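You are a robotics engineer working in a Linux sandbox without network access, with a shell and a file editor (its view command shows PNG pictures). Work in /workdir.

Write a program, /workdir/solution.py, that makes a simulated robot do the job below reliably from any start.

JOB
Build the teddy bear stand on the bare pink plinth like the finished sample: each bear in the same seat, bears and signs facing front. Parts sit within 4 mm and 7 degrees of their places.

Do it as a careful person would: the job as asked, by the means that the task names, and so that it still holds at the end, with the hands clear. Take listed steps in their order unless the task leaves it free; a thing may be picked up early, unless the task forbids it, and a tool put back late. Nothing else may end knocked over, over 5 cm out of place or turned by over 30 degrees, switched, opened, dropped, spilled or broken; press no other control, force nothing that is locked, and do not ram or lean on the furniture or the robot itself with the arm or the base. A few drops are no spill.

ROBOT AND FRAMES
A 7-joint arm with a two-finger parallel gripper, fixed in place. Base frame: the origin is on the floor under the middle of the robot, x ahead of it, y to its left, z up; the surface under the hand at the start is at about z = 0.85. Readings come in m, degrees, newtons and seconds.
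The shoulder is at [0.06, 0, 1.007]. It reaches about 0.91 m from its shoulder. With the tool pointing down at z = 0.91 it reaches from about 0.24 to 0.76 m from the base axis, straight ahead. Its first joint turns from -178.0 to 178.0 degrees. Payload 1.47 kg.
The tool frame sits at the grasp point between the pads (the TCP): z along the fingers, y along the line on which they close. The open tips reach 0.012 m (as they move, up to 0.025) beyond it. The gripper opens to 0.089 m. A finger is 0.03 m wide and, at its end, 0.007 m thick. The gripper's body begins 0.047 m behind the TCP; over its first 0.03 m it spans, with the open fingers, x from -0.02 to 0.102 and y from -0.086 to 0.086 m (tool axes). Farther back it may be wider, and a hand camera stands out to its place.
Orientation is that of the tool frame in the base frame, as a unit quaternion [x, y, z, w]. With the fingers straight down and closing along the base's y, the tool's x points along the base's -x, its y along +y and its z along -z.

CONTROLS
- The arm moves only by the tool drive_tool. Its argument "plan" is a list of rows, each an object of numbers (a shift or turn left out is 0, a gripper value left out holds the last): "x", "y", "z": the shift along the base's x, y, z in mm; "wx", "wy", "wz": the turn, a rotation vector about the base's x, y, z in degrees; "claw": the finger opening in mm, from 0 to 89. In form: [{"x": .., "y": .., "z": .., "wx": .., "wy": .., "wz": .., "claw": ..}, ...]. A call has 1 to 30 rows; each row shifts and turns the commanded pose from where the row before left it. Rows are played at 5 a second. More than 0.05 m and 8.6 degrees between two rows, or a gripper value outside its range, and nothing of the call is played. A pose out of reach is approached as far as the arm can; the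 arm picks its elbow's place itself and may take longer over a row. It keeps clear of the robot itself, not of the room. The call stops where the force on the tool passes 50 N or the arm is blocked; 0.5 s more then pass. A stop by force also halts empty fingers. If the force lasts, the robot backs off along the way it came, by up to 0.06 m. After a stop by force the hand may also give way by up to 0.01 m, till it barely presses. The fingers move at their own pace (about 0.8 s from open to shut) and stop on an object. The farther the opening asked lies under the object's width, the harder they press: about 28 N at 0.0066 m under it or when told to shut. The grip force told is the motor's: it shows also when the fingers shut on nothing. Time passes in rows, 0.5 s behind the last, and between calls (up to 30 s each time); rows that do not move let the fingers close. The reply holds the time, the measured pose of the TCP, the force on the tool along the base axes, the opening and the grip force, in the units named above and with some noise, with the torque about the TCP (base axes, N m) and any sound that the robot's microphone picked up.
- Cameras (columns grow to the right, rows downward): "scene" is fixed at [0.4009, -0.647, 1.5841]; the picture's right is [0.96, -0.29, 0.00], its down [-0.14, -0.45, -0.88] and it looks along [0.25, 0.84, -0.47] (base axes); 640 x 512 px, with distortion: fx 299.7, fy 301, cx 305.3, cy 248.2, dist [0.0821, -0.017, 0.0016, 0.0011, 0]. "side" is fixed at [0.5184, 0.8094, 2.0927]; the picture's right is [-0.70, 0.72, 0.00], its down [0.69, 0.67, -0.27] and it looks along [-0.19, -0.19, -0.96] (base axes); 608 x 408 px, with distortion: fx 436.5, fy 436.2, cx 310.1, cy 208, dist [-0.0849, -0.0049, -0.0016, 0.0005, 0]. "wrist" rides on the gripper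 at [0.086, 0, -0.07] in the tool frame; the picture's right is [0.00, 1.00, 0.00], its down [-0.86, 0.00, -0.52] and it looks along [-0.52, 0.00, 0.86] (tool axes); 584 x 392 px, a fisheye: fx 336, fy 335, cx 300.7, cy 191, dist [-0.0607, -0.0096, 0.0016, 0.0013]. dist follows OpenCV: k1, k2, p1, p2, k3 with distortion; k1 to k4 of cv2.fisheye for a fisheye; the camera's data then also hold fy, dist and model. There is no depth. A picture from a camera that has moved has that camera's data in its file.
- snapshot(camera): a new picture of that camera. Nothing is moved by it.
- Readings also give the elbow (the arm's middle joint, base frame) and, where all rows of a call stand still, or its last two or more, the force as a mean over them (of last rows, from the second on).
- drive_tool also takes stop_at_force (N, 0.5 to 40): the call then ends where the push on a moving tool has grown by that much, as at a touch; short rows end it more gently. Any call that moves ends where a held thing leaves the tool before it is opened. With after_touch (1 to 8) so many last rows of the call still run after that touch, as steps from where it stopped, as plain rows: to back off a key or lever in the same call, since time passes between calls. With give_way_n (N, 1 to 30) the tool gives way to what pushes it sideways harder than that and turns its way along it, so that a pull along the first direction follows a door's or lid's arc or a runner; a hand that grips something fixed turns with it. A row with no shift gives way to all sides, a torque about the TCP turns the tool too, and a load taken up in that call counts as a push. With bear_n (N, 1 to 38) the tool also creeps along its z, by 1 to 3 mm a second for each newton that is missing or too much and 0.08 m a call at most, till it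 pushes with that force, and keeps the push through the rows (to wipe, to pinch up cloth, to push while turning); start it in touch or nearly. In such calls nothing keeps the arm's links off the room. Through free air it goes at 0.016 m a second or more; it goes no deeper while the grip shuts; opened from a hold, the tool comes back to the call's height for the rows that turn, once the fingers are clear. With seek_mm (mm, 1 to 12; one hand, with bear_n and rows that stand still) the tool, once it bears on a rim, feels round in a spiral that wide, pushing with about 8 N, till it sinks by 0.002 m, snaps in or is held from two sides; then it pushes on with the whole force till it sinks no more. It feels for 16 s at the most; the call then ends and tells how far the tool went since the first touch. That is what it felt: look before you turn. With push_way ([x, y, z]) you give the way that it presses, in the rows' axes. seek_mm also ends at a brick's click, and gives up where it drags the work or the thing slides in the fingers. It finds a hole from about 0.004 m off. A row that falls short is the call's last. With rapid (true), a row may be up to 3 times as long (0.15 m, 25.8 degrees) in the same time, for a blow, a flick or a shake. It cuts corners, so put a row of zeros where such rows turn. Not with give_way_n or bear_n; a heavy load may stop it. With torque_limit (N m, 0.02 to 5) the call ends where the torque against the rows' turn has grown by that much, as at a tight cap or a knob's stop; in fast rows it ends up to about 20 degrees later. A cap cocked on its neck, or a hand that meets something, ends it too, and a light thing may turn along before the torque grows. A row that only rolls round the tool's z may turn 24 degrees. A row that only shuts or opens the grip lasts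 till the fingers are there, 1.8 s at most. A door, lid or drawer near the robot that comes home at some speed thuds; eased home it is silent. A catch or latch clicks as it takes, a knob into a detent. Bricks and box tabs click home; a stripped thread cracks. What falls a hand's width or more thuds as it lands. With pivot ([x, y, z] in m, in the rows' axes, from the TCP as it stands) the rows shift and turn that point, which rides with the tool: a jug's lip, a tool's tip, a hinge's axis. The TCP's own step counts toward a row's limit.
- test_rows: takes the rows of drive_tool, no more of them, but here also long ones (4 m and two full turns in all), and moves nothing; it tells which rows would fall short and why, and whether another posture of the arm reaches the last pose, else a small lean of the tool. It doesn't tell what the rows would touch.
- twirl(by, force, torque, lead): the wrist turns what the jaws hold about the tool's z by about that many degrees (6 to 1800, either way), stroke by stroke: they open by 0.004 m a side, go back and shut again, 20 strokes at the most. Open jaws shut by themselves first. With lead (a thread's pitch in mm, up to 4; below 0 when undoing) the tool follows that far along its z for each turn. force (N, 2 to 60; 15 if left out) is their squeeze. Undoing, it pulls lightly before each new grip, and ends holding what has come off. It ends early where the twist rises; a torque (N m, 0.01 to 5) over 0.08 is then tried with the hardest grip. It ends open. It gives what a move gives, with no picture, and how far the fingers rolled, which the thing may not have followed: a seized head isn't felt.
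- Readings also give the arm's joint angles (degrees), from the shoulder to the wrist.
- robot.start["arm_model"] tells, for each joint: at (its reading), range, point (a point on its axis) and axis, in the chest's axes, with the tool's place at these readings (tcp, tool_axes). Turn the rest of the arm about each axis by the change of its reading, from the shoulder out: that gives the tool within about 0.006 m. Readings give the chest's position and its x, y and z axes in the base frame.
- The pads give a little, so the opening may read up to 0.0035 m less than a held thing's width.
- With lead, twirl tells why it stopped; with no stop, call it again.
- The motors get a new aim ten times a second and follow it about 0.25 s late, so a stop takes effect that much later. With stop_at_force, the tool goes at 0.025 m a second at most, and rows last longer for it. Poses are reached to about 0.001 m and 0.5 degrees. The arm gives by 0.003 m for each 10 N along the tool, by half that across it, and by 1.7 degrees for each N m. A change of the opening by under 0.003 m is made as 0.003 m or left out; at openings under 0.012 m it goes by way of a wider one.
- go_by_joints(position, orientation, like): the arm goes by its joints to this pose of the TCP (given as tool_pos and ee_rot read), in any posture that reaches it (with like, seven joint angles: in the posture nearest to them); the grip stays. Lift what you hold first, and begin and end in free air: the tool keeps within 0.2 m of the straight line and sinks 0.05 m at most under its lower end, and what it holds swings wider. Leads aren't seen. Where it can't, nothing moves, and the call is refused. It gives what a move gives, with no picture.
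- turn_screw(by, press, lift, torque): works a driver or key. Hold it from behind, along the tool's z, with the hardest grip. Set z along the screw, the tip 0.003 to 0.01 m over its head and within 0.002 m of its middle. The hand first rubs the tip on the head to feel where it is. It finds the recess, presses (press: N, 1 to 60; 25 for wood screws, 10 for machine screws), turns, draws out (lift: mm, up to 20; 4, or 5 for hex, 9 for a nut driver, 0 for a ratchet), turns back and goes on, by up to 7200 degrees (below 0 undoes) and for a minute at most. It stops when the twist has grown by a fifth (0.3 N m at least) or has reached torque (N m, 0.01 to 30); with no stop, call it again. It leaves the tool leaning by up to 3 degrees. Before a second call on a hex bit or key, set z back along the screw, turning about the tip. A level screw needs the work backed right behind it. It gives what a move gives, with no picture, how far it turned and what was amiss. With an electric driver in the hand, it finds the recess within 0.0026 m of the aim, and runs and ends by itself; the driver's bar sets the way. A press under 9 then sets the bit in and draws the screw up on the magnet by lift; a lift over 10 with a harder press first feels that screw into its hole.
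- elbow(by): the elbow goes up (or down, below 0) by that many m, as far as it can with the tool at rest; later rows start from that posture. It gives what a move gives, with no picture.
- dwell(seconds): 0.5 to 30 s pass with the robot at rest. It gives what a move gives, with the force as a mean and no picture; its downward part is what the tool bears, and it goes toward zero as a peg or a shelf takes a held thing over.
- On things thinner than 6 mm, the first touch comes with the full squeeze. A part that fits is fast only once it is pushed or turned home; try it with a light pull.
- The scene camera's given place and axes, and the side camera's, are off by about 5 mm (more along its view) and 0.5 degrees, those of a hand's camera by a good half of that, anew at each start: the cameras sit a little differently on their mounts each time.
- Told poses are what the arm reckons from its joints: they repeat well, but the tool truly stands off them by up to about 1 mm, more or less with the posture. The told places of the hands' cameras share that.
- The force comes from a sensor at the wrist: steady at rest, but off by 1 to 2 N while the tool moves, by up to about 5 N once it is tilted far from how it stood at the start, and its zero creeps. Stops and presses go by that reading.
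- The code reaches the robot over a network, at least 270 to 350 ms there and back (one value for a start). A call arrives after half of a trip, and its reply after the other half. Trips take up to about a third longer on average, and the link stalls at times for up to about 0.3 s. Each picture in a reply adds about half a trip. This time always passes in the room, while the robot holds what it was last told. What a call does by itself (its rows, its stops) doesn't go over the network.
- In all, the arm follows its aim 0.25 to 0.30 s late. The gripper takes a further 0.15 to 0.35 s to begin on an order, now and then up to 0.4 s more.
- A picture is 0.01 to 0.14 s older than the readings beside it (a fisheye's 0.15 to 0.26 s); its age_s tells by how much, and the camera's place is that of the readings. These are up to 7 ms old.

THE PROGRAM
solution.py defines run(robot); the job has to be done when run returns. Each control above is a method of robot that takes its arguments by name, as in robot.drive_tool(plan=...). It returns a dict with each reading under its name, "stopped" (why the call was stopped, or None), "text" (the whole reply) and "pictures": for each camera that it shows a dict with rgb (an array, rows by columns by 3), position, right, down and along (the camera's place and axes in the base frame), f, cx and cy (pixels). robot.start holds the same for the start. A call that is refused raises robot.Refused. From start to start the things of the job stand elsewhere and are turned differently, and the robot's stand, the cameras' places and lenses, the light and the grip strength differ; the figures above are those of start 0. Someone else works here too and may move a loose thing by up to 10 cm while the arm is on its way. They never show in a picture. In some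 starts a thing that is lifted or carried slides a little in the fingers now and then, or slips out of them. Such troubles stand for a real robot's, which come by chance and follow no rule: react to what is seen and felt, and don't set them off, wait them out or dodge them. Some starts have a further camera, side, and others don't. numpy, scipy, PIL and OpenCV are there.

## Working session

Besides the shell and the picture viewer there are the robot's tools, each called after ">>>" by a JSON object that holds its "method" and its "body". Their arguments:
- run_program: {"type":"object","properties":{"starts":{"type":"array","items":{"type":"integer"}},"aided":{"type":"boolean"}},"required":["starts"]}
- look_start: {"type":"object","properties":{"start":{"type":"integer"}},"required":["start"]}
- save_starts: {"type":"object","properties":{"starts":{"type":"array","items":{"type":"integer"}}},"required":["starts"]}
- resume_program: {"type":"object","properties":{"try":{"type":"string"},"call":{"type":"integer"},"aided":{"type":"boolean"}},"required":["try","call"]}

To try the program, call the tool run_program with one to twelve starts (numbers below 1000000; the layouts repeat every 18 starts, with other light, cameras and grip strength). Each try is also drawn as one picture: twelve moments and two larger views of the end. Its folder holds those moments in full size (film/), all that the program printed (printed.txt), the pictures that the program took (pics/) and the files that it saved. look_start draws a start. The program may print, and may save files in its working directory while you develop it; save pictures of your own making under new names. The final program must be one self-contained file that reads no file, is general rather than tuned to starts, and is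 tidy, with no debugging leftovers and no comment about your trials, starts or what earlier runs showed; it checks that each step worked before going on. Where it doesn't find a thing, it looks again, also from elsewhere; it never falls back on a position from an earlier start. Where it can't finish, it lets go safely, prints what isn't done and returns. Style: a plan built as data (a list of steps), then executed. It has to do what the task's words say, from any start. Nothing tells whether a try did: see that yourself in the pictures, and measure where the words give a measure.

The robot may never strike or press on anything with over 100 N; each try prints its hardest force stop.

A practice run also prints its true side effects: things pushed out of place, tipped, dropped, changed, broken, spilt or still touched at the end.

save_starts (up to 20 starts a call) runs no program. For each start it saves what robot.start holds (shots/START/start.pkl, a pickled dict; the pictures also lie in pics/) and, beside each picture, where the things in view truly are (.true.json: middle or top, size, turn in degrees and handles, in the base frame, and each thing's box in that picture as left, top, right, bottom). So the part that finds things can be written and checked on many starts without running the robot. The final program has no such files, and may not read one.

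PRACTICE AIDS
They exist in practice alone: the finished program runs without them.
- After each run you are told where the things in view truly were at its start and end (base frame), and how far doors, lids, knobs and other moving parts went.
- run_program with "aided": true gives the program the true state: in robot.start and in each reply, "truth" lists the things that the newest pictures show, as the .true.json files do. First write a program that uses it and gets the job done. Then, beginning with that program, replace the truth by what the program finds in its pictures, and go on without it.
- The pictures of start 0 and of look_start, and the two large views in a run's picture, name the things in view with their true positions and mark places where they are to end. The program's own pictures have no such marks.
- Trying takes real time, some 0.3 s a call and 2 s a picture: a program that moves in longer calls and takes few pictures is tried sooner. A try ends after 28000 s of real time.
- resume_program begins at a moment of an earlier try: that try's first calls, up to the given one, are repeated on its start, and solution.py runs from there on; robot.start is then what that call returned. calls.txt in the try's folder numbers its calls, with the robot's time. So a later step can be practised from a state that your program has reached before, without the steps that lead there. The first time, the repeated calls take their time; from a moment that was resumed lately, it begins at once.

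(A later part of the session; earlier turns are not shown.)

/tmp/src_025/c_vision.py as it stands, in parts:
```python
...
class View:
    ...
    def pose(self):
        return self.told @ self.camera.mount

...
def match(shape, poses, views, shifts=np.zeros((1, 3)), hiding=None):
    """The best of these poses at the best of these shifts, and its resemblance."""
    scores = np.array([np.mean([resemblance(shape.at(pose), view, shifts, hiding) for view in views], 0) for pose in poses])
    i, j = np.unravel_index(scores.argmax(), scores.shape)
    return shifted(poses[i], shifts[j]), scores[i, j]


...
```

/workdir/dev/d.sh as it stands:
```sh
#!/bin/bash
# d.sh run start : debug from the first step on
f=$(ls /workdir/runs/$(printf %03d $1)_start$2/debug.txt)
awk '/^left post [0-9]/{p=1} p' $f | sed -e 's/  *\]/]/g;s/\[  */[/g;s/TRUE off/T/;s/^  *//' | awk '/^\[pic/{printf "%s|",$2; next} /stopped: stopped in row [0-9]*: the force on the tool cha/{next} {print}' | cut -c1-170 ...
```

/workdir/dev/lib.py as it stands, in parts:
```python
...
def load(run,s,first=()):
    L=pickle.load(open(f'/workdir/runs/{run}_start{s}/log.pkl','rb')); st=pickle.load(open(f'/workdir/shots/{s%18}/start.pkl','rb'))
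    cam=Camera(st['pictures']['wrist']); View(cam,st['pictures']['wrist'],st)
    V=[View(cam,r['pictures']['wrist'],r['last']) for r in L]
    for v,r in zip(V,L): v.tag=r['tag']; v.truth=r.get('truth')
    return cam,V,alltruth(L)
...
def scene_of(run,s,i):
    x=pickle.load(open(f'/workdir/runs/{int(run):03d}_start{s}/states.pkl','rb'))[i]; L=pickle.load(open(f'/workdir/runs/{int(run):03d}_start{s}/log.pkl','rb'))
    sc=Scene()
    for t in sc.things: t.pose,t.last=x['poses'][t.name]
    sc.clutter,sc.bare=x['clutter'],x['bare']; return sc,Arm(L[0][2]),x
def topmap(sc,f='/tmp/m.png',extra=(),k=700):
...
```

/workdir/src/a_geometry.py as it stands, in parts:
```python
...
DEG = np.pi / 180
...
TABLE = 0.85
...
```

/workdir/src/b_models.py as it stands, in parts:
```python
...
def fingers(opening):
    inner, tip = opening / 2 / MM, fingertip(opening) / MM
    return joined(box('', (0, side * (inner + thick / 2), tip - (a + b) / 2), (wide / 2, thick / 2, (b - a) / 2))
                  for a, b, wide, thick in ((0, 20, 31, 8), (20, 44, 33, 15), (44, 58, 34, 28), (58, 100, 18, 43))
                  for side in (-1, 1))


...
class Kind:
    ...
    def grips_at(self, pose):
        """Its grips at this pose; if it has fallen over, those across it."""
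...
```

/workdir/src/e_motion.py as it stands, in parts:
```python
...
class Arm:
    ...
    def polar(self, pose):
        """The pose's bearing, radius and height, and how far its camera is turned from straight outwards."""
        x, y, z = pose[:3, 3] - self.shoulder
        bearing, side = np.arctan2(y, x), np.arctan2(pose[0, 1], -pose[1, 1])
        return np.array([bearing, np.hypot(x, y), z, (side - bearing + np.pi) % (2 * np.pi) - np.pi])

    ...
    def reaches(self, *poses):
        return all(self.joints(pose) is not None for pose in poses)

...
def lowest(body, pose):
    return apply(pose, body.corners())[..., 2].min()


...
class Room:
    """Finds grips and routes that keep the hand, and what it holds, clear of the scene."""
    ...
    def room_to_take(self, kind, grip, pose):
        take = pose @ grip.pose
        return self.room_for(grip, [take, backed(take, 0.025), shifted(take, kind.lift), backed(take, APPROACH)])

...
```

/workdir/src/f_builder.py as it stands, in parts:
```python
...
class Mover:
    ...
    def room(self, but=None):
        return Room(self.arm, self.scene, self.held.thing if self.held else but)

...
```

View /workdir/runs/027_start7/film.png

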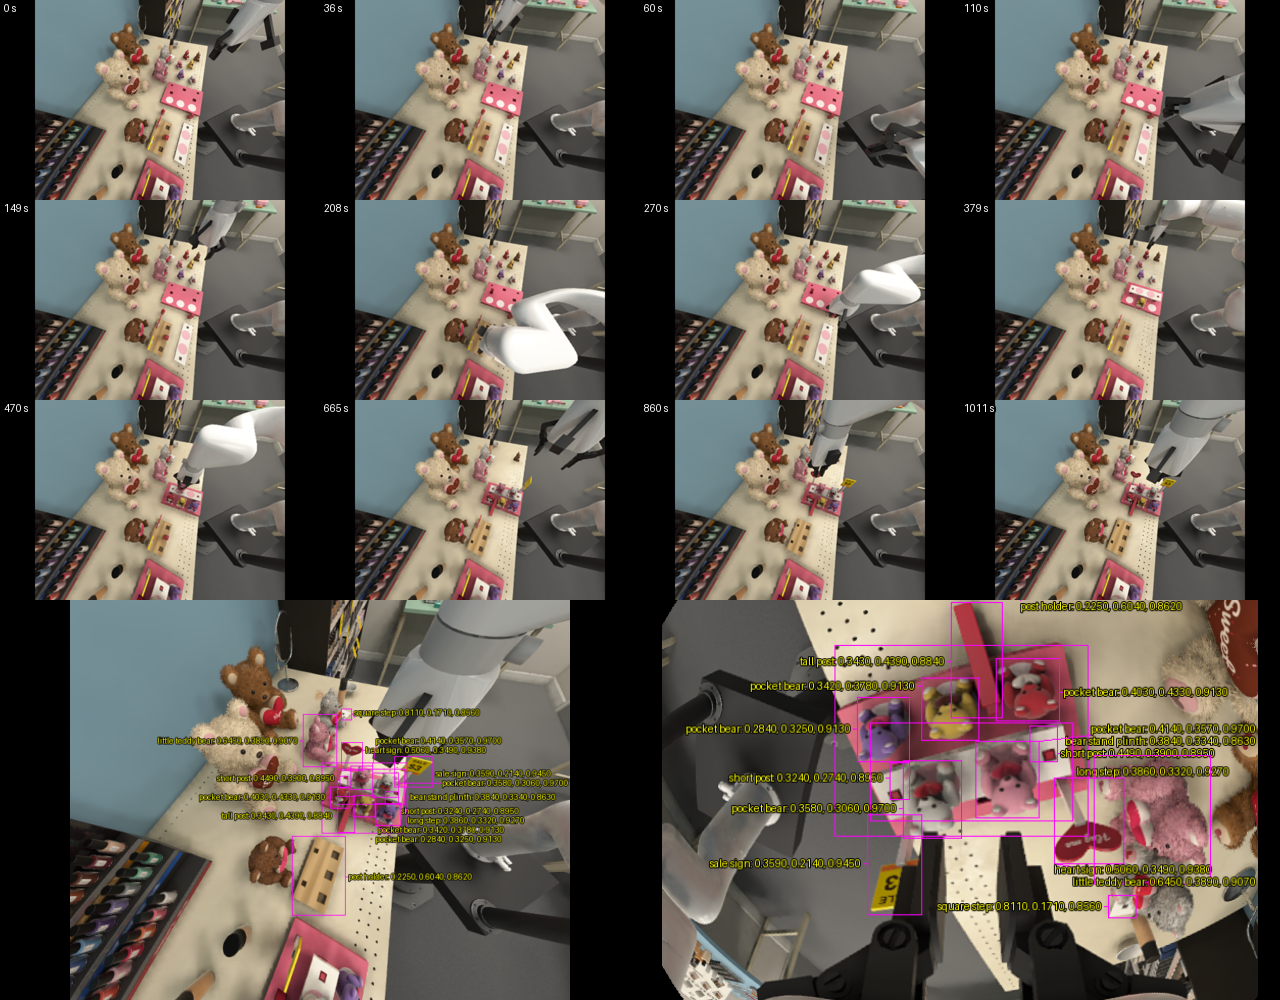

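```bash
cd /workdir && dev/d.sh 27 7 | head -150 | cut -c1-150 | sed -n '1,60p'; cat dev/lib.py
```

```text
left post 149.7
26|check left post 0.33 0.71 moved 0.6 mm 1.2 deg T [-0.7  1.5 -0.1] yaw -0.6 tilt 0
route 0.0 1.13 0.01
27|check left post 0.51 0.82 moved 1.1 mm 0.4 deg T [-0.2  0.6 -0.2] yaw -0.2 tilt 0
28|check left post 0.65 0.87 moved 0.3 mm 0.1 deg T [-0.   0.3 -0.3] yaw -0.3 tilt 0
grip 0.02 0.02 28.8 [0.0, -0.2, -0.2]
route 0.0 1.059 0.01
29|plinth 0.9 [-0.2 -0.6  0.6] 0.03
30|held 0.54 0.97 | 0.54 0.97 [-0.7  0.5 -0.1] [0.1 0.2 0.1] T [-0.2  0.  -0.4] yaw 0.6 tilt 0
plinth 0.87 [0.1 0.1 0.1] 0.01
31|held 0.51 0.93 | 0.48 0.86 [-0.6  0.5 -0.3] [0.1 0.3 0.2] T [0.3 -0.4 -0.] yaw 0.5 tilt 0
plinth 0.85 [0.1 -0.2  0.1] 0.01
seated -0.1 [-0.1, -0.4, 0.4]
32|check left post 0.78 0.95 moved 0.8 mm 0.1 deg T [-0.4 -0.5 -0.5] yaw 0.5 tilt 0
grip right post 1.59 [0.0084 0.012] lean [-8, -8] w 0.02 roll [135, 86] [0.323 0.274 0.857] True
right post 187.3
route 0.015 1.13 0.01
33|check right post 0.7 0.76 moved 7.3 mm 10.9 deg T [-29.4 216.2   0.] yaw -6.9 tilt 0
route 0.0 1.13 0.01
34|check right post 0.73 0.62 moved 4.5 mm 14.7 deg T [-27.6 220.3   0.] yaw -21.5 tilt 0
right post: stopped in row 8: the force on the tool changed by as much as was asked; the commanded pose now lies on the row's line, as far along as th
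route 0.0 1.13 0.01
35|36|37|check right post 0.18 0.29 moved 15.6 mm 2.2 deg T [-3.84e+01  2.09e+02  2.00e-01] yaw -19.3 tilt 0
check long step 0.8 0.98 moved 0.3 mm 0.0 deg T [-0.5  1.3 -0.4] yaw -0.5 tilt 0
check sale sign 0.51 0.73 moved 0.5 mm 0.2 deg T [-0.4  0.6 -0.5] yaw 0.4 tilt 0
check heart sign 0.41 0.53 moved 0.5 mm 0.8 deg T [-0.7  0.1  0.5] yaw 0.7 tilt 0
38|39|40|tall post [0.242 0.374 0.865] 0.27 0.25 18
tall post [0.21  0.578 0.895] 0.62 0.8 0
found tall post 0.62 0.8 T [1.1 -0.2  0.9] yaw -0.8 tilt 0
check right post -0.12 0.19 moved 3.0 mm 10.7 deg T [-28.5 217.5   0.] yaw -10.9 tilt 0
right post [0.174 0.574 0.887] 0 0 0
right post [0.166 0.57  0.865] 0 0 0
right post [0.274 0.562 0.895] 0 0 0
right post [0.31  0.654 0.865] 0 0 0
right post [0.326 0.634 0.865] 0 0 0
right post [0.314 0.67  0.887] 0 0 0
right post [0.31  0.686 0.865] 0 0 0
right post [0.346 0.622 0.887] 0 0 0
right post [0.286 0.71  0.865] 0 0 0
right post [0.326 0.678 0.865] 0 0 0
right post [0.358 0.626 0.865] 0 0 0
right post [0.242 0.37  0.887] 0.54 0.8 1
found right post 0.54 0.8 T [-1.5  1.  -1.5] yaw -1.9 tilt 0
grip right post 0.49 [0.012 0.012] lean [8, 8] w 0.02 roll [73, 87] [0.323 0.274 0.857] True
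right post 244.5
41|check right post 0.31 0.71 moved 0.6 mm 2.2 deg T [-1.   1.4 -1.5] yaw 0.3 tilt 0
route 0.0 1.13 0.01
42|check right post 0.5 0.77 moved 1.7 mm 2.5 deg T [0.   0.  -1.6] yaw -2.2 tilt 0
43|check right post 0.66 0.86 moved 0.7 mm 0.8 deg T [0.7 -0.1 -1.6] yaw -1.4 tilt 0
grip 0.02 0.02 27.8 [-0.3, 0.1, -0.2]
route 0.0 0.999 0.01
44|plinth 0.75 [1.   0.3 -0.2] 0.06
45|held 0.43 0.90 | 0.43 0.90 [0.3 0.4 0.] [-0.3 -0.   0.1] T [0.4 -0.1 -1.1] yaw 0.6 tilt 0
plinth 0.76 [-0.1  0.  -0.1] 0.03
46|held 0.45 0.83 | 0.40 0.77 [0.2 0.1 0.] [-0.1 -0.1  0.1] T [0.4 -0.7 -1.2] yaw 0.6 tilt 0
plinth 0.76 [0.2 -0.  -0.] 0.04
seated 15.5 [-0.7, -0.7, 0.8]
47|held 0.45 0.91 | 0.43 0.91 [0.1 0.3 0.1] [-0.  -0.2  0.1] T [0.5 -0.3 -1.1] yaw 0.5 tilt 0
plinth 0.76 [-0.1  0.1 -0.1] 0.04
seated 0.3 [-0.2, -0.5, 0.6]
import pickle,glob,time,sys
exec(''.join(open(f).read() for f in sorted(glob.glob('/workdir/src/[a-y]_*.py'))))
np.set_printoptions(precision=3,suppress=True,linewidth=170)
def alltruth(L):
    out=[]
    for r in L:
        for t in r.get('truth') or []:
            if not any(o['name']==t['name'] and np.linalg.norm(np.array(o['centre'])-t['centre'])<0.004 for o in out): out.append(t)
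    return out
def TP(t): return frame(euler(z=t['yaw']),(t['centre'][0],t['centre'][1],t['foot_top_z'][0]))
def toolof(r): return frame(Rotation.from_quat(r['ee_rot']).as_matrix(),r['tool_pos'])
def load(run,s,first=()):
    L=pickle.load(open(f'/workdir/runs/{run}_start{s}/log.pkl','rb')); st=pickle.load(open(f'/workdir/shots/{s%18}/start.pkl','rb'))
    cam=Camera(st['pictures']['wrist']); View(cam,st['pictures']['wrist'],st)
    V=[View(cam,r['pictures']['wrist'],r['last']) for r in L]
    for v,r in zip(V,L): v.tag=r['tag']; v.truth=r.get('truth')
    return cam,V,alltruth(L)
def yawof(p): return np.degrees(np.arctan2(p[1,0],p[0,0]))
def err(p,t,sym=360): 
    q=TP(t); return np.r_[(p[:3,3]-q[:3,3])*1000,(yawof(p)-yawof(q)+sym/2)%sym-sym/2].round(1)
def draw(v,shs,box=None,z=2,mask=False):
    im=v.rgb[:,:,::-1].copy(); x0,y0,x1,y1=box or (0,0,584,392)
    if mask: im[cv2.morphologyEx(v.open.astype(np.uint8),cv2.MORPH_GRADIENT,np.ones((2,2)))>0]=(255,255,0)
    im=cv2.resize(im[y0:y1,x0:x1],None,fx=z,fy=z,interpolation=cv2.INTER_CUBIC)
    for sh in shs:
        for p in (v.contour(sh)[1]-[x0,y0]+0.5)*z-0.5: cv2.circle(im,(int(p[0]*16),int(p[1]*16)),14,(0,255,0),-1,cv2.LINE_AA,4)
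    return im
def crop(v,sh,r=60,z=3):
    c=v.project(sh.centre.mean(0)).astype(int); c=np.clip(c,r,[584-r,392-r]); return draw(v,[sh],(c[0]-r,c[1]-r,c[0]+r,c[1]+r),z)
def sheet(ims,n,f='/tmp/m.png'):
    ims=list(ims)
    while len(ims)%n: ims.append(ims[0]*0)
    cv2.imwrite(f,np.vstack([np.hstack(ims[i:i+n]) for i in range(0,len(ims),n)]))
def loadlog(run,s):
    L=pickle.load(open(glob.glob(f'/workdir/runs/{int(run):03d}_start{s}/log.pkl')[0],'rb'))
    for n,k,r in L:
        for p in (r.get('pictures') or {}).values():
            if p['rgb'].ndim<3: p['rgb']=cv2.imdecode(p['rgb'],1)
    return L
def views(run,s):
    L=loadlog(run,s); st=L[0][2]; cam=Camera(st['pictures']['wrist']); View(cam,st['pictures']['wrist'],st); V=[]; last=st
    for i,(n,k,r) in enumerate(L[1:],1):
        if n=='snapshot':
            v=View(cam,r['pictures']['wrist'],last); v.truth=r.get('truth'); v.call=i; v.last=last; V.append(v)
        elif 'tool_pos' in r: last=r
    return cam,V,L
def calib(cam,V,s):
    T=json.load(open(f'/workdir/shots/{s%18}/pics/000_side.true.json'))['things']; t=[t for t in T if 'plinth' in t['name']][0]
    return fit(PLINTH.shape,TP(t),V[1:4],reaches=(10,6,4,3,2,2),mount=True)
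import json
def pics(V,ix,n=4,z=.7): sheet([cv2.putText(cv2.resize(V[i].rgb[:,:,::-1],None,fx=z,fy=z),str(i),(5,20),0,.7,(0,255,255),2) for i in ix],n)
def scene_of(run,s,i):
    x=pickle.load(open(f'/workdir/runs/{int(run):03d}_start{s}/states.pkl','rb'))[i]; L=pickle.load(open(f'/workdir/runs/{int(run):03d}_start{s}/log.pkl','rb'))
    sc=Scene()
    for t in sc.things: t.pose,t.last=x['poses'][t.name]
    sc.clutter,sc.bare=x['clutter'],x['bare']; return sc,Arm(L[0][2]),x
def topmap(sc,f='/tmp/m.png',extra=(),k=700):
    im=np.full((int(1.25*k),int(1.35*k),3),255,np.uint8); P=lambda p:(int((p[0]+.35)*k),int((1.0-p[1])*k))
    for p in sc.bare: cv2.circle(im,P(p),1,(200,255,200),-1)
    for p in sc.clutter[np.argsort(sc.clutter[:,2])]: cv2.circle(im,P(p),3,tuple(int(c) for c in cv2.applyColorMap(np.uint8([[min(255,(p[2]-TABLE)*900)]]),cv2.COLORMAP_JET)[0,0]),-1)
    for t in sc.others():
        for p in apply(t.pose,t.kind.skin): cv2.circle(im,P(p),1,(0,0,0),-1)
        cv2.putText(im,t.name,P(t.middle),0,.4,(0,0,255))
    for p in extra: cv2.circle(im,P(p),2,(255,0,255),-1)
    cv2.circle(im,P((.06,0)),5,(0,0,0),-1); cv2.imwrite(f,im); return im
LAY={s:(25 if s in (0,3,5,7,12) else 26) for s in range(17)}
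def truth0(s):
    out=[]
    for f in glob.glob(f'/workdir/shots/{s}/pics/*.true.json'):
        for t in json.load(open(f))['things']:
            if not any(o['name']==t['name'] and np.linalg.norm(np.array(o['centre'])-t['centre'])<0.004 for o in out): out.append(t)
    return out
```

```bash
cd /workdir && cat > /tmp/t.py <<'E'
exec(open('/workdir/dev/lib.py').read())
S=pickle.load(open('runs/027_start7/states.pkl','rb')); print(len(S))
sc,arm,x=scene_of(27,7,-1)
t=sc.parts['tall post']; print(t.pose); room=Room(arm,sc,t); k=t.kind
G=k.grips_at(t.pose); print(len(G))
for g in G:
    take=t.pose@g.pose
    r=room.room_to_take(k,g,t.pose)
    print(round(g.cost,1),round(np.arcsin(take[2,0])/DEG),round(arm.polar(take)[3]/DEG),round(g.width,4),round(r,4),round(lowest(fingers(g.width),take)-TABLE,4),arm.reaches(take))
topmap(sc)
E
python /tmp/t.py | head -100; dev/d.sh 27 7 | grep -n -A25 '^tall post [0-9]' | head -70
```

```text
18
[[ 0.219  0.752  0.622  0.302]
 [-0.311  0.658 -0.686  0.484]
 [-0.925 -0.043  0.378  0.86 ]
 [ 0.     0.     0.     1.   ]]
75
0.0 -48 -101 0.0207 -0.0369 0.0263 True
0.0 -40 -101 0.0207 -0.0369 0.0264 True
0.0 -32 -101 0.0207 -0.0347 0.0269 True
0.0 -24 -101 0.0207 -0.0214 0.0278 True
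0.0 -16 -101 0.0207 -0.0099 0.0292 True
0.0 -8 -101 0.0207 -0.01 0.0308 True
0.0 0 -101 0.0207 -0.0149 0.0328 True
0.0 8 -102 0.0207 -0.0144 0.0308 True
0.0 16 -102 0.0207 -0.0067 0.0292 True
0.0 24 -102 0.0207 -0.0044 0.0278 True
0.0 32 -102 0.0207 -0.0039 0.0269 True
0.0 40 -102 0.0207 -0.0039 0.0264 True
0.0 48 -102 0.0207 -0.0039 0.0263 True
0.0 56 -102 0.0207 -0.0039 0.0266 True
0.0 64 -102 0.0207 -0.0039 0.0273 True
0.0 -48 78 0.0207 -0.0039 0.0263 True
0.0 -40 78 0.0207 -0.0039 0.0264 True
0.0 -32 78 0.0207 -0.0039 0.0269 True
0.0 -24 78 0.0207 -0.0044 0.0278 True
0.0 -16 78 0.0207 -0.0057 0.0292 True
0.0 -8 78 0.0207 -0.0069 0.0308 True
0.0 0 79 0.0207 -0.0068 0.0328 True
0.0 8 79 0.0207 -0.0073 0.0308 True
0.0 16 79 0.0207 -0.0162 0.0292 True
0.0 24 79 0.0207 -0.0294 0.0278 True
0.0 32 79 0.0207 -0.0369 0.0269 True
0.0 40 79 0.0207 -0.0369 0.0264 True
0.0 48 79 0.0207 -0.0369 0.0263 True
0.0 56 79 0.0207 -0.0297 0.0266 True
0.0 64 80 0.0207 -0.028 0.0273 True
0.5 -24 -105 0.0207 -0.016 0.014 True
0.5 -16 -105 0.0207 -0.016 0.0154 True
0.5 -8 -105 0.0207 -0.016 0.017 True
0.5 0 -105 0.0207 -0.0154 0.019 True
0.5 8 -105 0.0207 -0.0097 0.017 True
0.5 16 -105 0.0207 -0.0038 0.0154 True
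0.5 24 -105 0.0207 -0.0033 0.014 True
0.5 32 -106 0.0207 -0.0029 0.0131 True
0.5 40 -106 0.0207 -0.0028 0.0126 True
0.5 48 -106 0.0207 -0.0029 0.0125 True
0.5 56 -106 0.0207 -0.0033 0.0128 True
0.5 64 -106 0.0207 -0.0097 0.0135 True
0.5 -48 74 0.0207 -0.0149 0.0125 True
0.5 -40 74 0.0207 -0.0052 0.0126 True
0.5 -32 74 0.0207 -0.0029 0.0131 True
0.5 -24 75 0.0207 -0.0033 0.014 True
0.5 -16 75 0.0207 -0.0038 0.0154 True
0.5 -8 75 0.0207 -0.0038 0.017 True
0.5 0 75 0.0207 -0.0038 0.019 True
0.5 8 75 0.0207 -0.0038 0.017 True
0.5 16 75 0.0207 -0.0038 0.0154 True
0.5 24 75 0.0207 -0.0087 0.014 True
0.5 32 76 0.0207 -0.0267 0.0131 True
1.0 -16 -109 0.0207 -0.0149 0.0023 True
1.0 -8 -109 0.0207 -0.0061 0.0023 True
1.0 0 -109 0.0207 0.0039 0.0041 True
1.0 8 -109 0.0207 0.0106 0.0023 True
1.0 16 -109 0.0207 0.012 0.0023 True
1.0 24 -109 0.0207 0.012 0.0023 True
1.0 32 -109 0.0207 0.012 0.0023 True
1.0 40 -110 0.0207 0.012 0.0023 True
1.0 48 -110 0.0207 0.0111 0.0023 True
1.0 56 -110 0.0207 -0.0212 0.0023 True
1.0 64 -110 0.0207 -0.0354 0.0023 True
1.0 -48 70 0.0207 -0.0167 0.0023 True
1.0 -40 70 0.0207 -0.0121 0.0023 True
1.0 -32 71 0.0207 -0.0001 0.0023 True
1.0 -24 71 0.0207 0.012 0.0023 True
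1.0 -16 71 0.0207 0.012 0.0023 True
1.0 -8 71 0.0207 0.012 0.0023 True
1.0 0 71 0.0207 0.012 0.0041 True
1.0 8 71 0.0207 0.012 0.0023 True
1.0 16 71 0.0207 0.0019 0.0023 True
1.0 24 72 0.0207 -0.0074 0.0023 True
1.0 32 72 0.0207 -0.019 0.0023 True
167:tall post 514.7
168-route 0.0 1.13 0.01
169-95|check tall post 0.21 0.65 moved 0.7 mm 0.9 deg T [0.5 -0.4  0.9] yaw 0.1 tilt 0
170-route 0.0 1.13 0.01
171-96|check tall post 0.35 0.69 moved 0.3 mm 0.9 deg T [0.3 -0.7  0.9] yaw 1.0 tilt 0
172-97|check tall post 0.61 0.9 moved 0.4 mm 0.4 deg T [0.6 -0.5  0.7] yaw 1.4 tilt 0
173-grip 0.02 0.02 28.0 [-0.6, 0.4, -0.3]
174-route 0.09 1.144 0.01
175-[call 300 stopped: stopped in row 15: the held thing left the to]
176-[call 300 ['heard: thud']]
177-tall post: stopped in row 15: the held thing left the tool; the commanded pose is now the measured one
178-98|99|100|check red bear 0.31 0.52 moved 1.9 mm 2.7 deg T [0.   0.2 -0.9] yaw -0.5 tilt 0
179-check pink bear 0.55 0.58 moved 1.4 mm 0.2 deg T [0.4  0.5 -1.3] yaw 0.6 tilt 0
180-check white bear 0.25 0.43 moved 0.5 mm 1.7 deg T [-0.4 -0.7 -1.5] yaw -2.2 tilt 0
181-tall post [0.446 0.39  0.945] 0 0 0
182-tall post [0.374 0.41  0.92] 0.38 0.81 68
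183-found tall post 0.38 0.81 T [-1.3  0.5  0.9] yaw -8.2 tilt 67
184-no grip tall post 0.006
185-grip sale sign 1.65 [0.012 0.012] lean [-16, -16] w 0.004 roll [-125, -82] [0.358 0.214 0.857] True
186-sale sign 561.8
187-101|check sale sign 0.36 0.71 moved 0.9 mm 0.6 deg T [-0.9 -0.1 -0.5] yaw -0.2 tilt 0
188-route 0.0 1.13 0.01
189-102|check sale sign 0.57 0.92 moved 0.3 mm 0.6 deg T [-1.   0.2 -0.6] yaw 0.3 tilt 0
190-103|check sale sign 0.5 0.87 moved 0.7 mm 0.1 deg T [-0.4 -0.3 -0.5] yaw 0.2 tilt 0
191-grip 0.0041 0.004 25.7 [0.0, 0.2, -0.6]
192-route 0.09 1.192 0.01
```

```bash
cd /workdir && cat > dev/d.sh <<'E'
#!/bin/bash
# d.sh run start : debug from the first step on
f=$(ls /workdir/runs/$(printf %03d $1)_start$2/debug.txt)
awk '/^[a-z]+ [a-z]+ [0-9.]+$/{p=1} p' $f | sed -e 's/  *\]/]/g;s/\[  */[/g;s/TRUE off/T/;s/^  *//' | awk '/^\[pic/{printf "%s|",$2; next} /stopped: stopped in row [0-9]*: the force on the tool cha/{next} {print}' | cut -c1-150 | grep -v '^File\|^self\.\|^ *[~^]*$' | grep -v '^route 0.[01]\|^plinth 0.[6-9]'
E
dev/d.sh 27 12 | grep -B12 -A12 'SLID' ; echo; dev/d.sh 27 12 | grep -B5 -A14 'not as it'; echo ------; dev/d.sh 27 5 | grep -B5 -A3 'has moved\|not where'; dev/d.sh 27 5 | grep 'seated\|^[a-z ]* [0-9.]*$' | tr '\n' ';' | sed 's/\[[^]]*\]//g'
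```

```text
30|held 0.41 0.87 | 0.38 0.90 [-1.2 -0.2 -0.3] [0.  0.2 0.] T [-1.7 -1.  -0.3] yaw -0.4 tilt 0
31|held 0.39 0.88 | 0.35 0.88 [-1.3 -0.1 -0.3] [-0.   0.2 -0.] T [-1.6 -1.3 -0.8] yaw -0.4 tilt 0
seated -0.3 [0.2, 0.2, 1.4]
32|check left post 0.63 0.86 moved 0.9 mm 0.1 deg T [-0.7 -0.3  0.2] yaw -0.7 tilt 0
no grip right post 0.006
grip sale sign 1.82 [0.012 0.012] lean [-24, -24] w 0.004 roll [-129, -89] [0.432 0.415 0.858] True
sale sign 192.7
33|check sale sign 0.34 0.64 moved 1.3 mm 1.1 deg T [-0.8  0.1 -0.1] yaw -0.3 tilt 0
34|check sale sign 0.38 0.77 moved 0.5 mm 0.3 deg T [-0.5 -0.4 -0.1] yaw -0.0 tilt 0
35|check sale sign 0.29 0.68 moved 0.7 mm 0.3 deg T [-0.9  0.3 -0.1] yaw -0.3 tilt 0
grip 0.004 0.004 25.5 [-0.7, 0.0, 0.6]
36|plinth 0.85 [0.4 -0.2 -0.4] 0.2
37|held 0.16 0.67 | 0.34 0.80 SLID [11.8 -0.2 27.3] [0.2  2.3 -0.1] T [0.9 -2.2  4.2] yaw 0.5 tilt 0
38|held 0.42 0.91 | 0.46 0.94 [11.8 -0.2 27.3] [0.3  2.3 -0.2] T [-0.6 -0.3  4.5] yaw 0.0 tilt 0
seated 5.2 [-0.5, -0.1, 1.2]
39|check sale sign 0.36 0.86 moved 0.8 mm 0.3 deg T [-0.2  0.3 -0.4] yaw -0.1 tilt 0
no grip right post 0.006
grip heart sign 0.7 [0.012 0.012] lean [8, 8] w 0.004 roll [58, 71] [0.283 0.548 0.857] True
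heart sign 232.7
40|check heart sign 0.27 0.52 moved 3.3 mm 1.8 deg T [1.5 -1.4  0.5] yaw -0.2 tilt 0
41|check heart sign 0.4 0.82 moved 2.5 mm 0.5 deg T [-0.8 -0.5  0.5] yaw 0.3 tilt 0
42|check heart sign 0.42 0.8 moved 0.5 mm 0.3 deg T [-0.4 -0.8  0.5] yaw 0.0 tilt 0
grip 0.004 0.004 25.8 [-0.3, 0.4, 0.7]
43|plinth 0.79 [0.3 -0.4 -0.1] 0.18
44|held 0.20 0.72 | 0.20 0.71 [0.1 -0.2 -0.] [0.1 -0.1 -0.1] T [-0.6 -1.   0.6] yaw 0.2 tilt 0

95|check white bear 0.26 0.81 moved 0.5 mm 0.2 deg T [-0.6  0.1 -0.3] yaw 0.2 tilt 0
grip tall post 0.82 [0.012  0.0097] lean [16, 16] w 0.02 roll [24, -10] [0.353 0.476 0.858] True
tall post 520.0
96|check tall post 0.33 0.68 moved 1.7 mm 24.4 deg T [-1.3 -1.3  0.6] yaw -0.9 tilt 0
97|check tall post 0.54 0.82 moved 0.4 mm 0.6 deg T [-0.9 -1.3  0.6] yaw -0.3 tilt 0
tall post: the tall post is not as it was
98|99|100|check tall post 0.44 0.77 moved 0.8 mm 0.6 deg T [-1.5 -0.8  0.5] yaw 0.3 tilt 0
check heart sign 0.37 0.69 moved 0.6 mm 0.6 deg T [-0.5 -1.   0.3] yaw -0.4 tilt 0
grip tall post 0.83 [0.012  0.0097] lean [16, 16] w 0.02 roll [-40, -10] [0.353 0.476 0.858] True
tall post 550.2
101|check tall post 0.34 0.65 moved 0.2 mm 0.5 deg T [-1.7 -1.   0.6] yaw 0.8 tilt 0
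102|check tall post 0.51 0.8 moved 0.2 mm 0.7 deg T [-1.7 -1.2  0.5] yaw 0.1 tilt 0
103|check tall post 0.72 0.95 moved 0.4 mm 0.0 deg T [-2.1 -1.4  0.5] yaw 0.1 tilt 0
grip 0.02 0.02 27.2 [-0.2, 0.7, 0.8]
104|plinth 0.8 [-0.2 -0.2  0.2] 0.01
105|held 0.58 0.78 | 0.60 0.85 [0.1 -0.2  0.1] [-0.2  0.1 -0.1] T [-1.2 -1.   0.6] yaw 0.4 tilt 0
106|held 0.57 0.76 | 0.56 0.84 [0.  -0.2  0.1] [-0.1  0.1 -0.1] T [-1.4 -1.4  0.8] yaw 0.4 tilt 0
seated 0.0 [-0.3, 0.7, 1.5]
107|check tall post 0.73 0.79 moved 0.6 mm 1.3 deg T [-0.9 -1.4  0.6] yaw -1.0 tilt 0
grip square step 1.4 [0.012  0.0111] lean [32, 32] w 0.058 roll [-5, -10] [0.353 0.476 0.976] True
------
grip sale sign 1.81 [0.012 0.012] lean [-24, -24] w 0.004 roll [-129, -100] [0.396 0.395 0.858] True
sale sign 204.3
33|check sale sign 0.32 0.65 moved 1.0 mm 0.4 deg T [-0.2  0.2  0.2] yaw 0.5 tilt 0
34|check sale sign 0.32 0.76 moved 0.9 mm 0.1 deg T [0.5 -0.3  0.2] yaw 0.4 tilt 0
35|check sale sign 0.2 0.45 moved 0.8 mm 0.1 deg T [0.4 0.4 0.2] yaw 0.3 tilt 0
sale sign: the sale sign has moved
36|37|38|check left post 0.32 0.67 moved 0.5 mm 2.4 deg T [-0.1 -0.2  0.3] yaw 0.2 tilt 0
check long step 0.81 0.98 moved 0.4 mm 0.1 deg T [0.3 -0.9 -0.2] yaw -0.2 tilt 0
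check tall post 0.23 0.61 moved 0.6 mm 4.8 deg T [0.7 -0.7  0.7] yaw 0.4 tilt 0
--
check heart sign 0.4 0.67 moved 0.6 mm 0.9 deg T [-0.2 -0.5  0.9] yaw 0.0 tilt 0
no grip left post 0.006
grip sale sign 1.96 [0.012 0.012] lean [24, 24] w 0.004 roll [51, 80] [0.396 0.395 0.858] True
sale sign 250.6
39|check sale sign 0.1 0.46 moved 0.5 mm 0.2 deg T [0.1 -0.4  0.1] yaw -0.1 tilt 0
sale sign: the sale sign is not where it was
40|41|42|check left post 0.33 0.64 moved 0.2 mm 0.3 deg T [-0.1 -0.   0.4] yaw -0.1 tilt 0
check long step 0.54 0.8 moved 0.3 mm 0.0 deg T [0.2 -0.7 -0.3] yaw -0.2 tilt 0
check tall post 0.22 0.61 moved 0.4 mm 0.9 deg T [0.5 -0.3  0.7] yaw 1.3 tilt 0
--
grip long step 0.78 [0.012 0.012] lean [0, 0] w 0.058 roll [54, 67] [0.28  0.429 0.921] True
long step 396.8
66|check long step 0.65 0.85 moved 0.6 mm 0.1 deg T [-0.1 -1.2 -0.3] yaw -0.1 tilt 0
67|check long step 0.62 0.97 moved 0.9 mm 0.0 deg T [0.9 -1.3 -0.2] yaw -0.1 tilt 0
68|check long step 0.33 0.44 moved 18.4 mm 0.4 deg T [12.4 -8.4 -0.1] yaw 0.2 tilt 0
long step: the long step has moved
69|70|71|check long step 0.62 0.91 moved 14.9 mm 0.0 deg T [0.2 -0.  -0.] yaw 0.3 tilt 0
check tall post 0.63 0.8 moved 0.3 mm 0.5 deg T [0.8 -0.1  0.7] yaw 1.8 tilt 0
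grip long step 1.13 [0.012 0.012] lean [8, 8] w 0.058 roll [-127, -113] [0.28  0.429 0.921] True
right post 163.9;seated 0.6 ;no grip left post 0.006;sale sign 204.3;no grip left post 0.006;sale sign 250.6;no grip left post 0.006;sale sign 279.6;seated -0.2 ;left post 320.8;seated 14.6 ;seated 16.7 ;seated 15.3 ;seated 15.6 ;seated 14.8 ;seated 16.9 ;seated 17.9 ;seated 16.4 ;seated 15.2 ;seated 0.2 ;long step 396.8;long step 436.5;seated 0.3 ;yellow bear 475.1;seated -0.0 ;red bear 512.7;seated 0.1 ;purple bear 556.5;seated 0.0 ;pink bear 596.6;seated -0.1 ;white bear 635.7;seated -0.2 ;tall post 670.4;seated -0.5 ;square step 705.6;seated -0.5 ;heart sign 747.8;seated 0.2 ;brown bear 781.7;seated 0.5 ;final look 821.6;
```

```bash
cd /workdir && dev/d.sh 27 5 | grep -A34 '^left post 320' | cut -c1-130; cat > /tmp/t.py <<'E'
import re,glob,numpy as np
good,bad=[],[]
for f in glob.glob('/workdir/runs/02[0-9]_start*/debug.txt'):
    for l in open(f):
        m=re.match(r'\s+check (\w+ \w+) (\S+) (\S+) moved.*TRUE off \[(.*)\] yaw (\S+) tilt',l)
        if m:
            e=np.linalg.norm(np.fromstring(m[4],sep=' ')); r=(m[1],float(m[2]),float(m[3]),round(e,1),m[5])
            (good if e<4 else bad).append(r)
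print(len(good),len(bad))
print('good low',sorted([g for g in good if g[2]+g[1]/2<0.62 or g[1]<0.16],key=lambda g:g[2]+g[1]/2))
print('bad high',sorted([g for g in bad if g[2]+g[1]/2>0.35],key=lambda g:g[2]+g[1]/2))
E
python /tmp/t.py
```

```text
left post 320.8
50|check left post 0.42 0.76 moved 0.2 mm 0.4 deg T [-0.  -0.3  0.4] yaw 0.3 tilt 0
51|check left post 0.47 0.63 moved 0.7 mm 0.2 deg T [0.4 -0.8  0.3] yaw 0.1 tilt 0
52|check left post 0.46 0.8 moved 0.1 mm 0.6 deg T [0.4 -0.8  0.3] yaw 0.7 tilt 0
grip 0.02 0.02 28.4 [-0.1, -0.4, 0.0]
53|plinth 0.85 [0.6 -0.2 -0.1] 0.07
54|held 0.30 0.97 | 0.27 1.00 [-0.8  0.   0.4] [-0.  -1.4 -0.] T [1.7 -2.1 -0.3] yaw -0.1 tilt 1
55|held 0.27 1.00 | 0.26 1.00 [-0.6  0.   0.5] [0.  -1.9 -0.] T [1.9 -1.7  0.2] yaw -0.5 tilt 2
seated 14.6 [1.4, -2.3, -1.5]
56|held 0.28 1.00 | 0.28 1.00 [-0.5  0.   0.5] [0. -2. -0.] T [1.4 -1.9 -0.6] yaw -0.5 tilt 2
seated 16.7 [0.2, -0.7, 0.0]
57|held 0.27 1.00 | 0.27 1.00 [-0.5  0.   0.6] [0. -2. -0.] T [1.5 -1.2 -0.5] yaw -0.5 tilt 2
seated 15.3 [1.0, -1.1, 0.3]
58|held 0.25 1.00 | 0.25 1.00 [-0.5  0.   0.6] [0. -2. -0.] T [1.1 -1.7 -0.1] yaw -0.5 tilt 2
seated 15.6 [0.1, -0.7, -0.2]
59|held 0.28 1.00 | 0.28 1.00 [-0.5  0.   0.5] [0. -2. -0.] T [1.5 -1.5 -0.7] yaw -0.5 tilt 2
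seated 14.8 [1.3, -1.7, 1.0]
60|held 0.24 1.00 | 0.24 1.00 [-0.5  0.   0.6] [0. -2. -0.] T [0.7 -1.3 -0.2] yaw -0.5 tilt 1
seated 16.9 [0.3, -0.8, -0.1]
61|held 0.27 1.00 | 0.27 1.00 [-0.5  0.   0.6] [0. -2. -0.] T [1.2 -1.9 -0.] yaw -0.5 tilt 1
seated 17.9 [0.1, -0.4, 0.5]
62|held 0.29 1.00 | 0.29 1.00 [-0.5  0.   0.6] [0. -2. -0.] T [1.  -2.  -0.6] yaw -0.5 tilt 1
seated 16.4 [0.8, -1.0, 0.3]
63|held 0.29 1.00 | 0.28 1.00 [-0.5  0.   0.6] [0. -2. -0.] T [1.5 -1.8 -0.2] yaw -0.5 tilt 1
seated 15.2 [0.1, -1.2, 0.0]
64|held 0.27 1.00 | 0.27 1.00 [-0.5 -0.   0.6] [0. -2. -0.] T [1.3 -1.8  0.1] yaw -0.5 tilt 1
seated 0.2 [0.1, -0.6, 0.7]
65|check left post 0.79 0.98 moved 0.5 mm 0.1 deg T [1.  -0.5 -0.2] yaw -0.4 tilt 0
grip long step 0.78 [0.012 0.012] lean [0, 0] w 0.058 roll [54, 67] [0.28  0.429 0.921] True
long step 396.8
66|check long step 0.65 0.85 moved 0.6 mm 0.1 deg T [-0.1 -1.2 -0.3] yaw -0.1 tilt 0
67|check long step 0.62 0.97 moved 0.9 mm 0.0 deg T [0.9 -1.3 -0.2] yaw -0.1 tilt 0
68|check long step 0.33 0.44 moved 18.4 mm 0.4 deg T [12.4 -8.4 -0.1] yaw 0.2 tilt 0
long step: the long step has moved
69|70|71|check long step 0.62 0.91 moved 14.9 mm 0.0 deg T [0.2 -0.  -0.] yaw 0.3 tilt 0
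1266 45
good low [('tall post', 0.14, 0.34, np.float64(1.3), '-0.7'), ('tall post', 0.21, 0.33, np.float64(1.1), '1.2'), ('tall post', 0.2, 0.34, np.float64(1.4), '-0.7'), ('tall post', 0.21, 0.35, np.float64(0.9), '1.3'), ('tall post', 0.22, 0.35, np.float64(0.9), '0.9'), ('tall post', 0.17, 0.39, np.float64(1.5), '0.0'), ('tall post', 0.16, 0.4, np.float64(1.1), '0.2'), ('tall post', 0.17, 0.4, np.float64(1.6), '-0.2'), ('tall post', 0.18, 0.4, np.float64(1.4), '-0.9'), ('tall post', 0.22, 0.39, np.float64(1.1), '-0.9'), ('tall post', 0.2, 0.4, np.float64(1.1), '0.2'), ('sale sign', 0.1, 0.46, np.float64(0.4), '-0.1'), ('tall post', 0.22, 0.4, np.float64(1.3), '0.9'), ('tall post', 0.22, 0.4, np.float64(1.1), '1.3'), ('tall post', 0.25, 0.39, np.float64(0.8), '2.7'), ('red bear', 0.22, 0.43, np.float64(2.0), '0.2'), ('red bear', 0.27, 0.41, np.float64(1.7), '-0.1'), ('heart sign', 0.21, 0.44, np.float64(2.2), '1.0'), ('sale sign', 0.2, 0.45, np.float64(0.6), '0.3'), ('white bear', 0.25, 0.43, np.float64(1.7), '-2.2'), ('white bear', 0.24, 0.45, np.float64(1.2), '-0.1'), ('heart sign', 0.24, 0.46, np.float64(2.3), '1.0'), ('white bear', 0.24, 0.46, np.float64(0.9), '0.2'), ('heart sign', 0.12, 0.52, np.float64(1.4), '1.8'), ('white bear', 0.25, 0.46, np.float64(1.2), '0.4'), ('red bear', 0.39, 0.4, np.float64(2.1), '0.2'), ('white bear', 0.2, 0.5, np.float64(3.1), '-0.0'), ('white bear', 0.41, 0.4, np.float64(3.2), '4.2'), ('white bear', 0.21, 0.5, np.float64(0.9), '-0.4'), ('red bear', 0.35, 0.43, np.float64(2.0), '-0.1'), ('sale sign', 0.18, 0.52, np.float64(0.9), '0.2'), ('heart sign', 0.16, 0.53, np.float64(1.2), '-1.9'), ('red bear', 0.36, 0.43, np.float64(1.9), '-0.3'), ('white bear', 0.13, 0.63, np.float64(0.5), '0.8'), ('sale sign', 0.11, 0.68, np.float64(1.7),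 '-0.2'), ('white bear', 0.15, 0.76, np.float64(0.5), '1.2')]
bad high [('long step', -0.0, 0.36, np.float64(66.6), '-0.0'), ('square step', 0.33, 0.2, np.float64(89.3), '0.6'), ('white bear', 0.32, 0.21, np.float64(67.1), '-32.3'), ('right post', 0.18, 0.29, np.float64(212.5), '-19.3'), ('long step', 0.3, 0.26, np.float64(20.7), '1.1'), ('heart sign', 0.27, 0.36, np.float64(6.5), '0.9'), ('heart sign', 0.33, 0.44, np.float64(4.9), '0.6'), ('heart sign', 0.29, 0.46, np.float64(5.2), '0.9'), ('square step', 0.21, 0.5, np.float64(104.7), '0.6'), ('long step', 0.33, 0.44, np.float64(15.0), '0.2'), ('long step', 0.23, 0.5, np.float64(74.5), '0.6'), ('long step', 0.23, 0.5, np.float64(74.7), '0.6'), ('heart sign', 0.3, 0.47, np.float64(5.5), '0.6'), ('heart sign', 0.32, 0.49, np.float64(5.8), '0.6'), ('heart sign', 0.3, 0.5, np.float64(6.7), '0.7'), ('heart sign', 0.33, 0.53, np.float64(5.9), '0.6'), ('heart sign', 0.26, 0.61, np.float64(5.9), '0.4'), ('heart sign', 0.32, 0.6, np.float64(4.1), '2.0'), ('tall post', 0.52, 0.71, np.float64(11.2), '9.1'), ('heart sign', 0.47, 0.74, np.float64(4.4), '-0.4'), ('right post', 0.73, 0.62, np.float64(222.0), '-21.5'), ('tall post', 0.53, 0.73, np.float64(11.1), '9.4'), ('tall post', 0.53, 0.74, np.float64(11.3), '9.2'), ('tall post', 0.52, 0.76, np.float64(11.0), '9.3'), ('tall post', 0.53, 0.76, np.float64(11.2), '8.9'), ('tall post', 0.52, 0.77, np.float64(11.1), '9.4'), ('tall post', 0.55, 0.76, np.float64(11.1), '9.4'), ('right post', 0.7, 0.76, np.float64(218.2), '-6.9')]
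```

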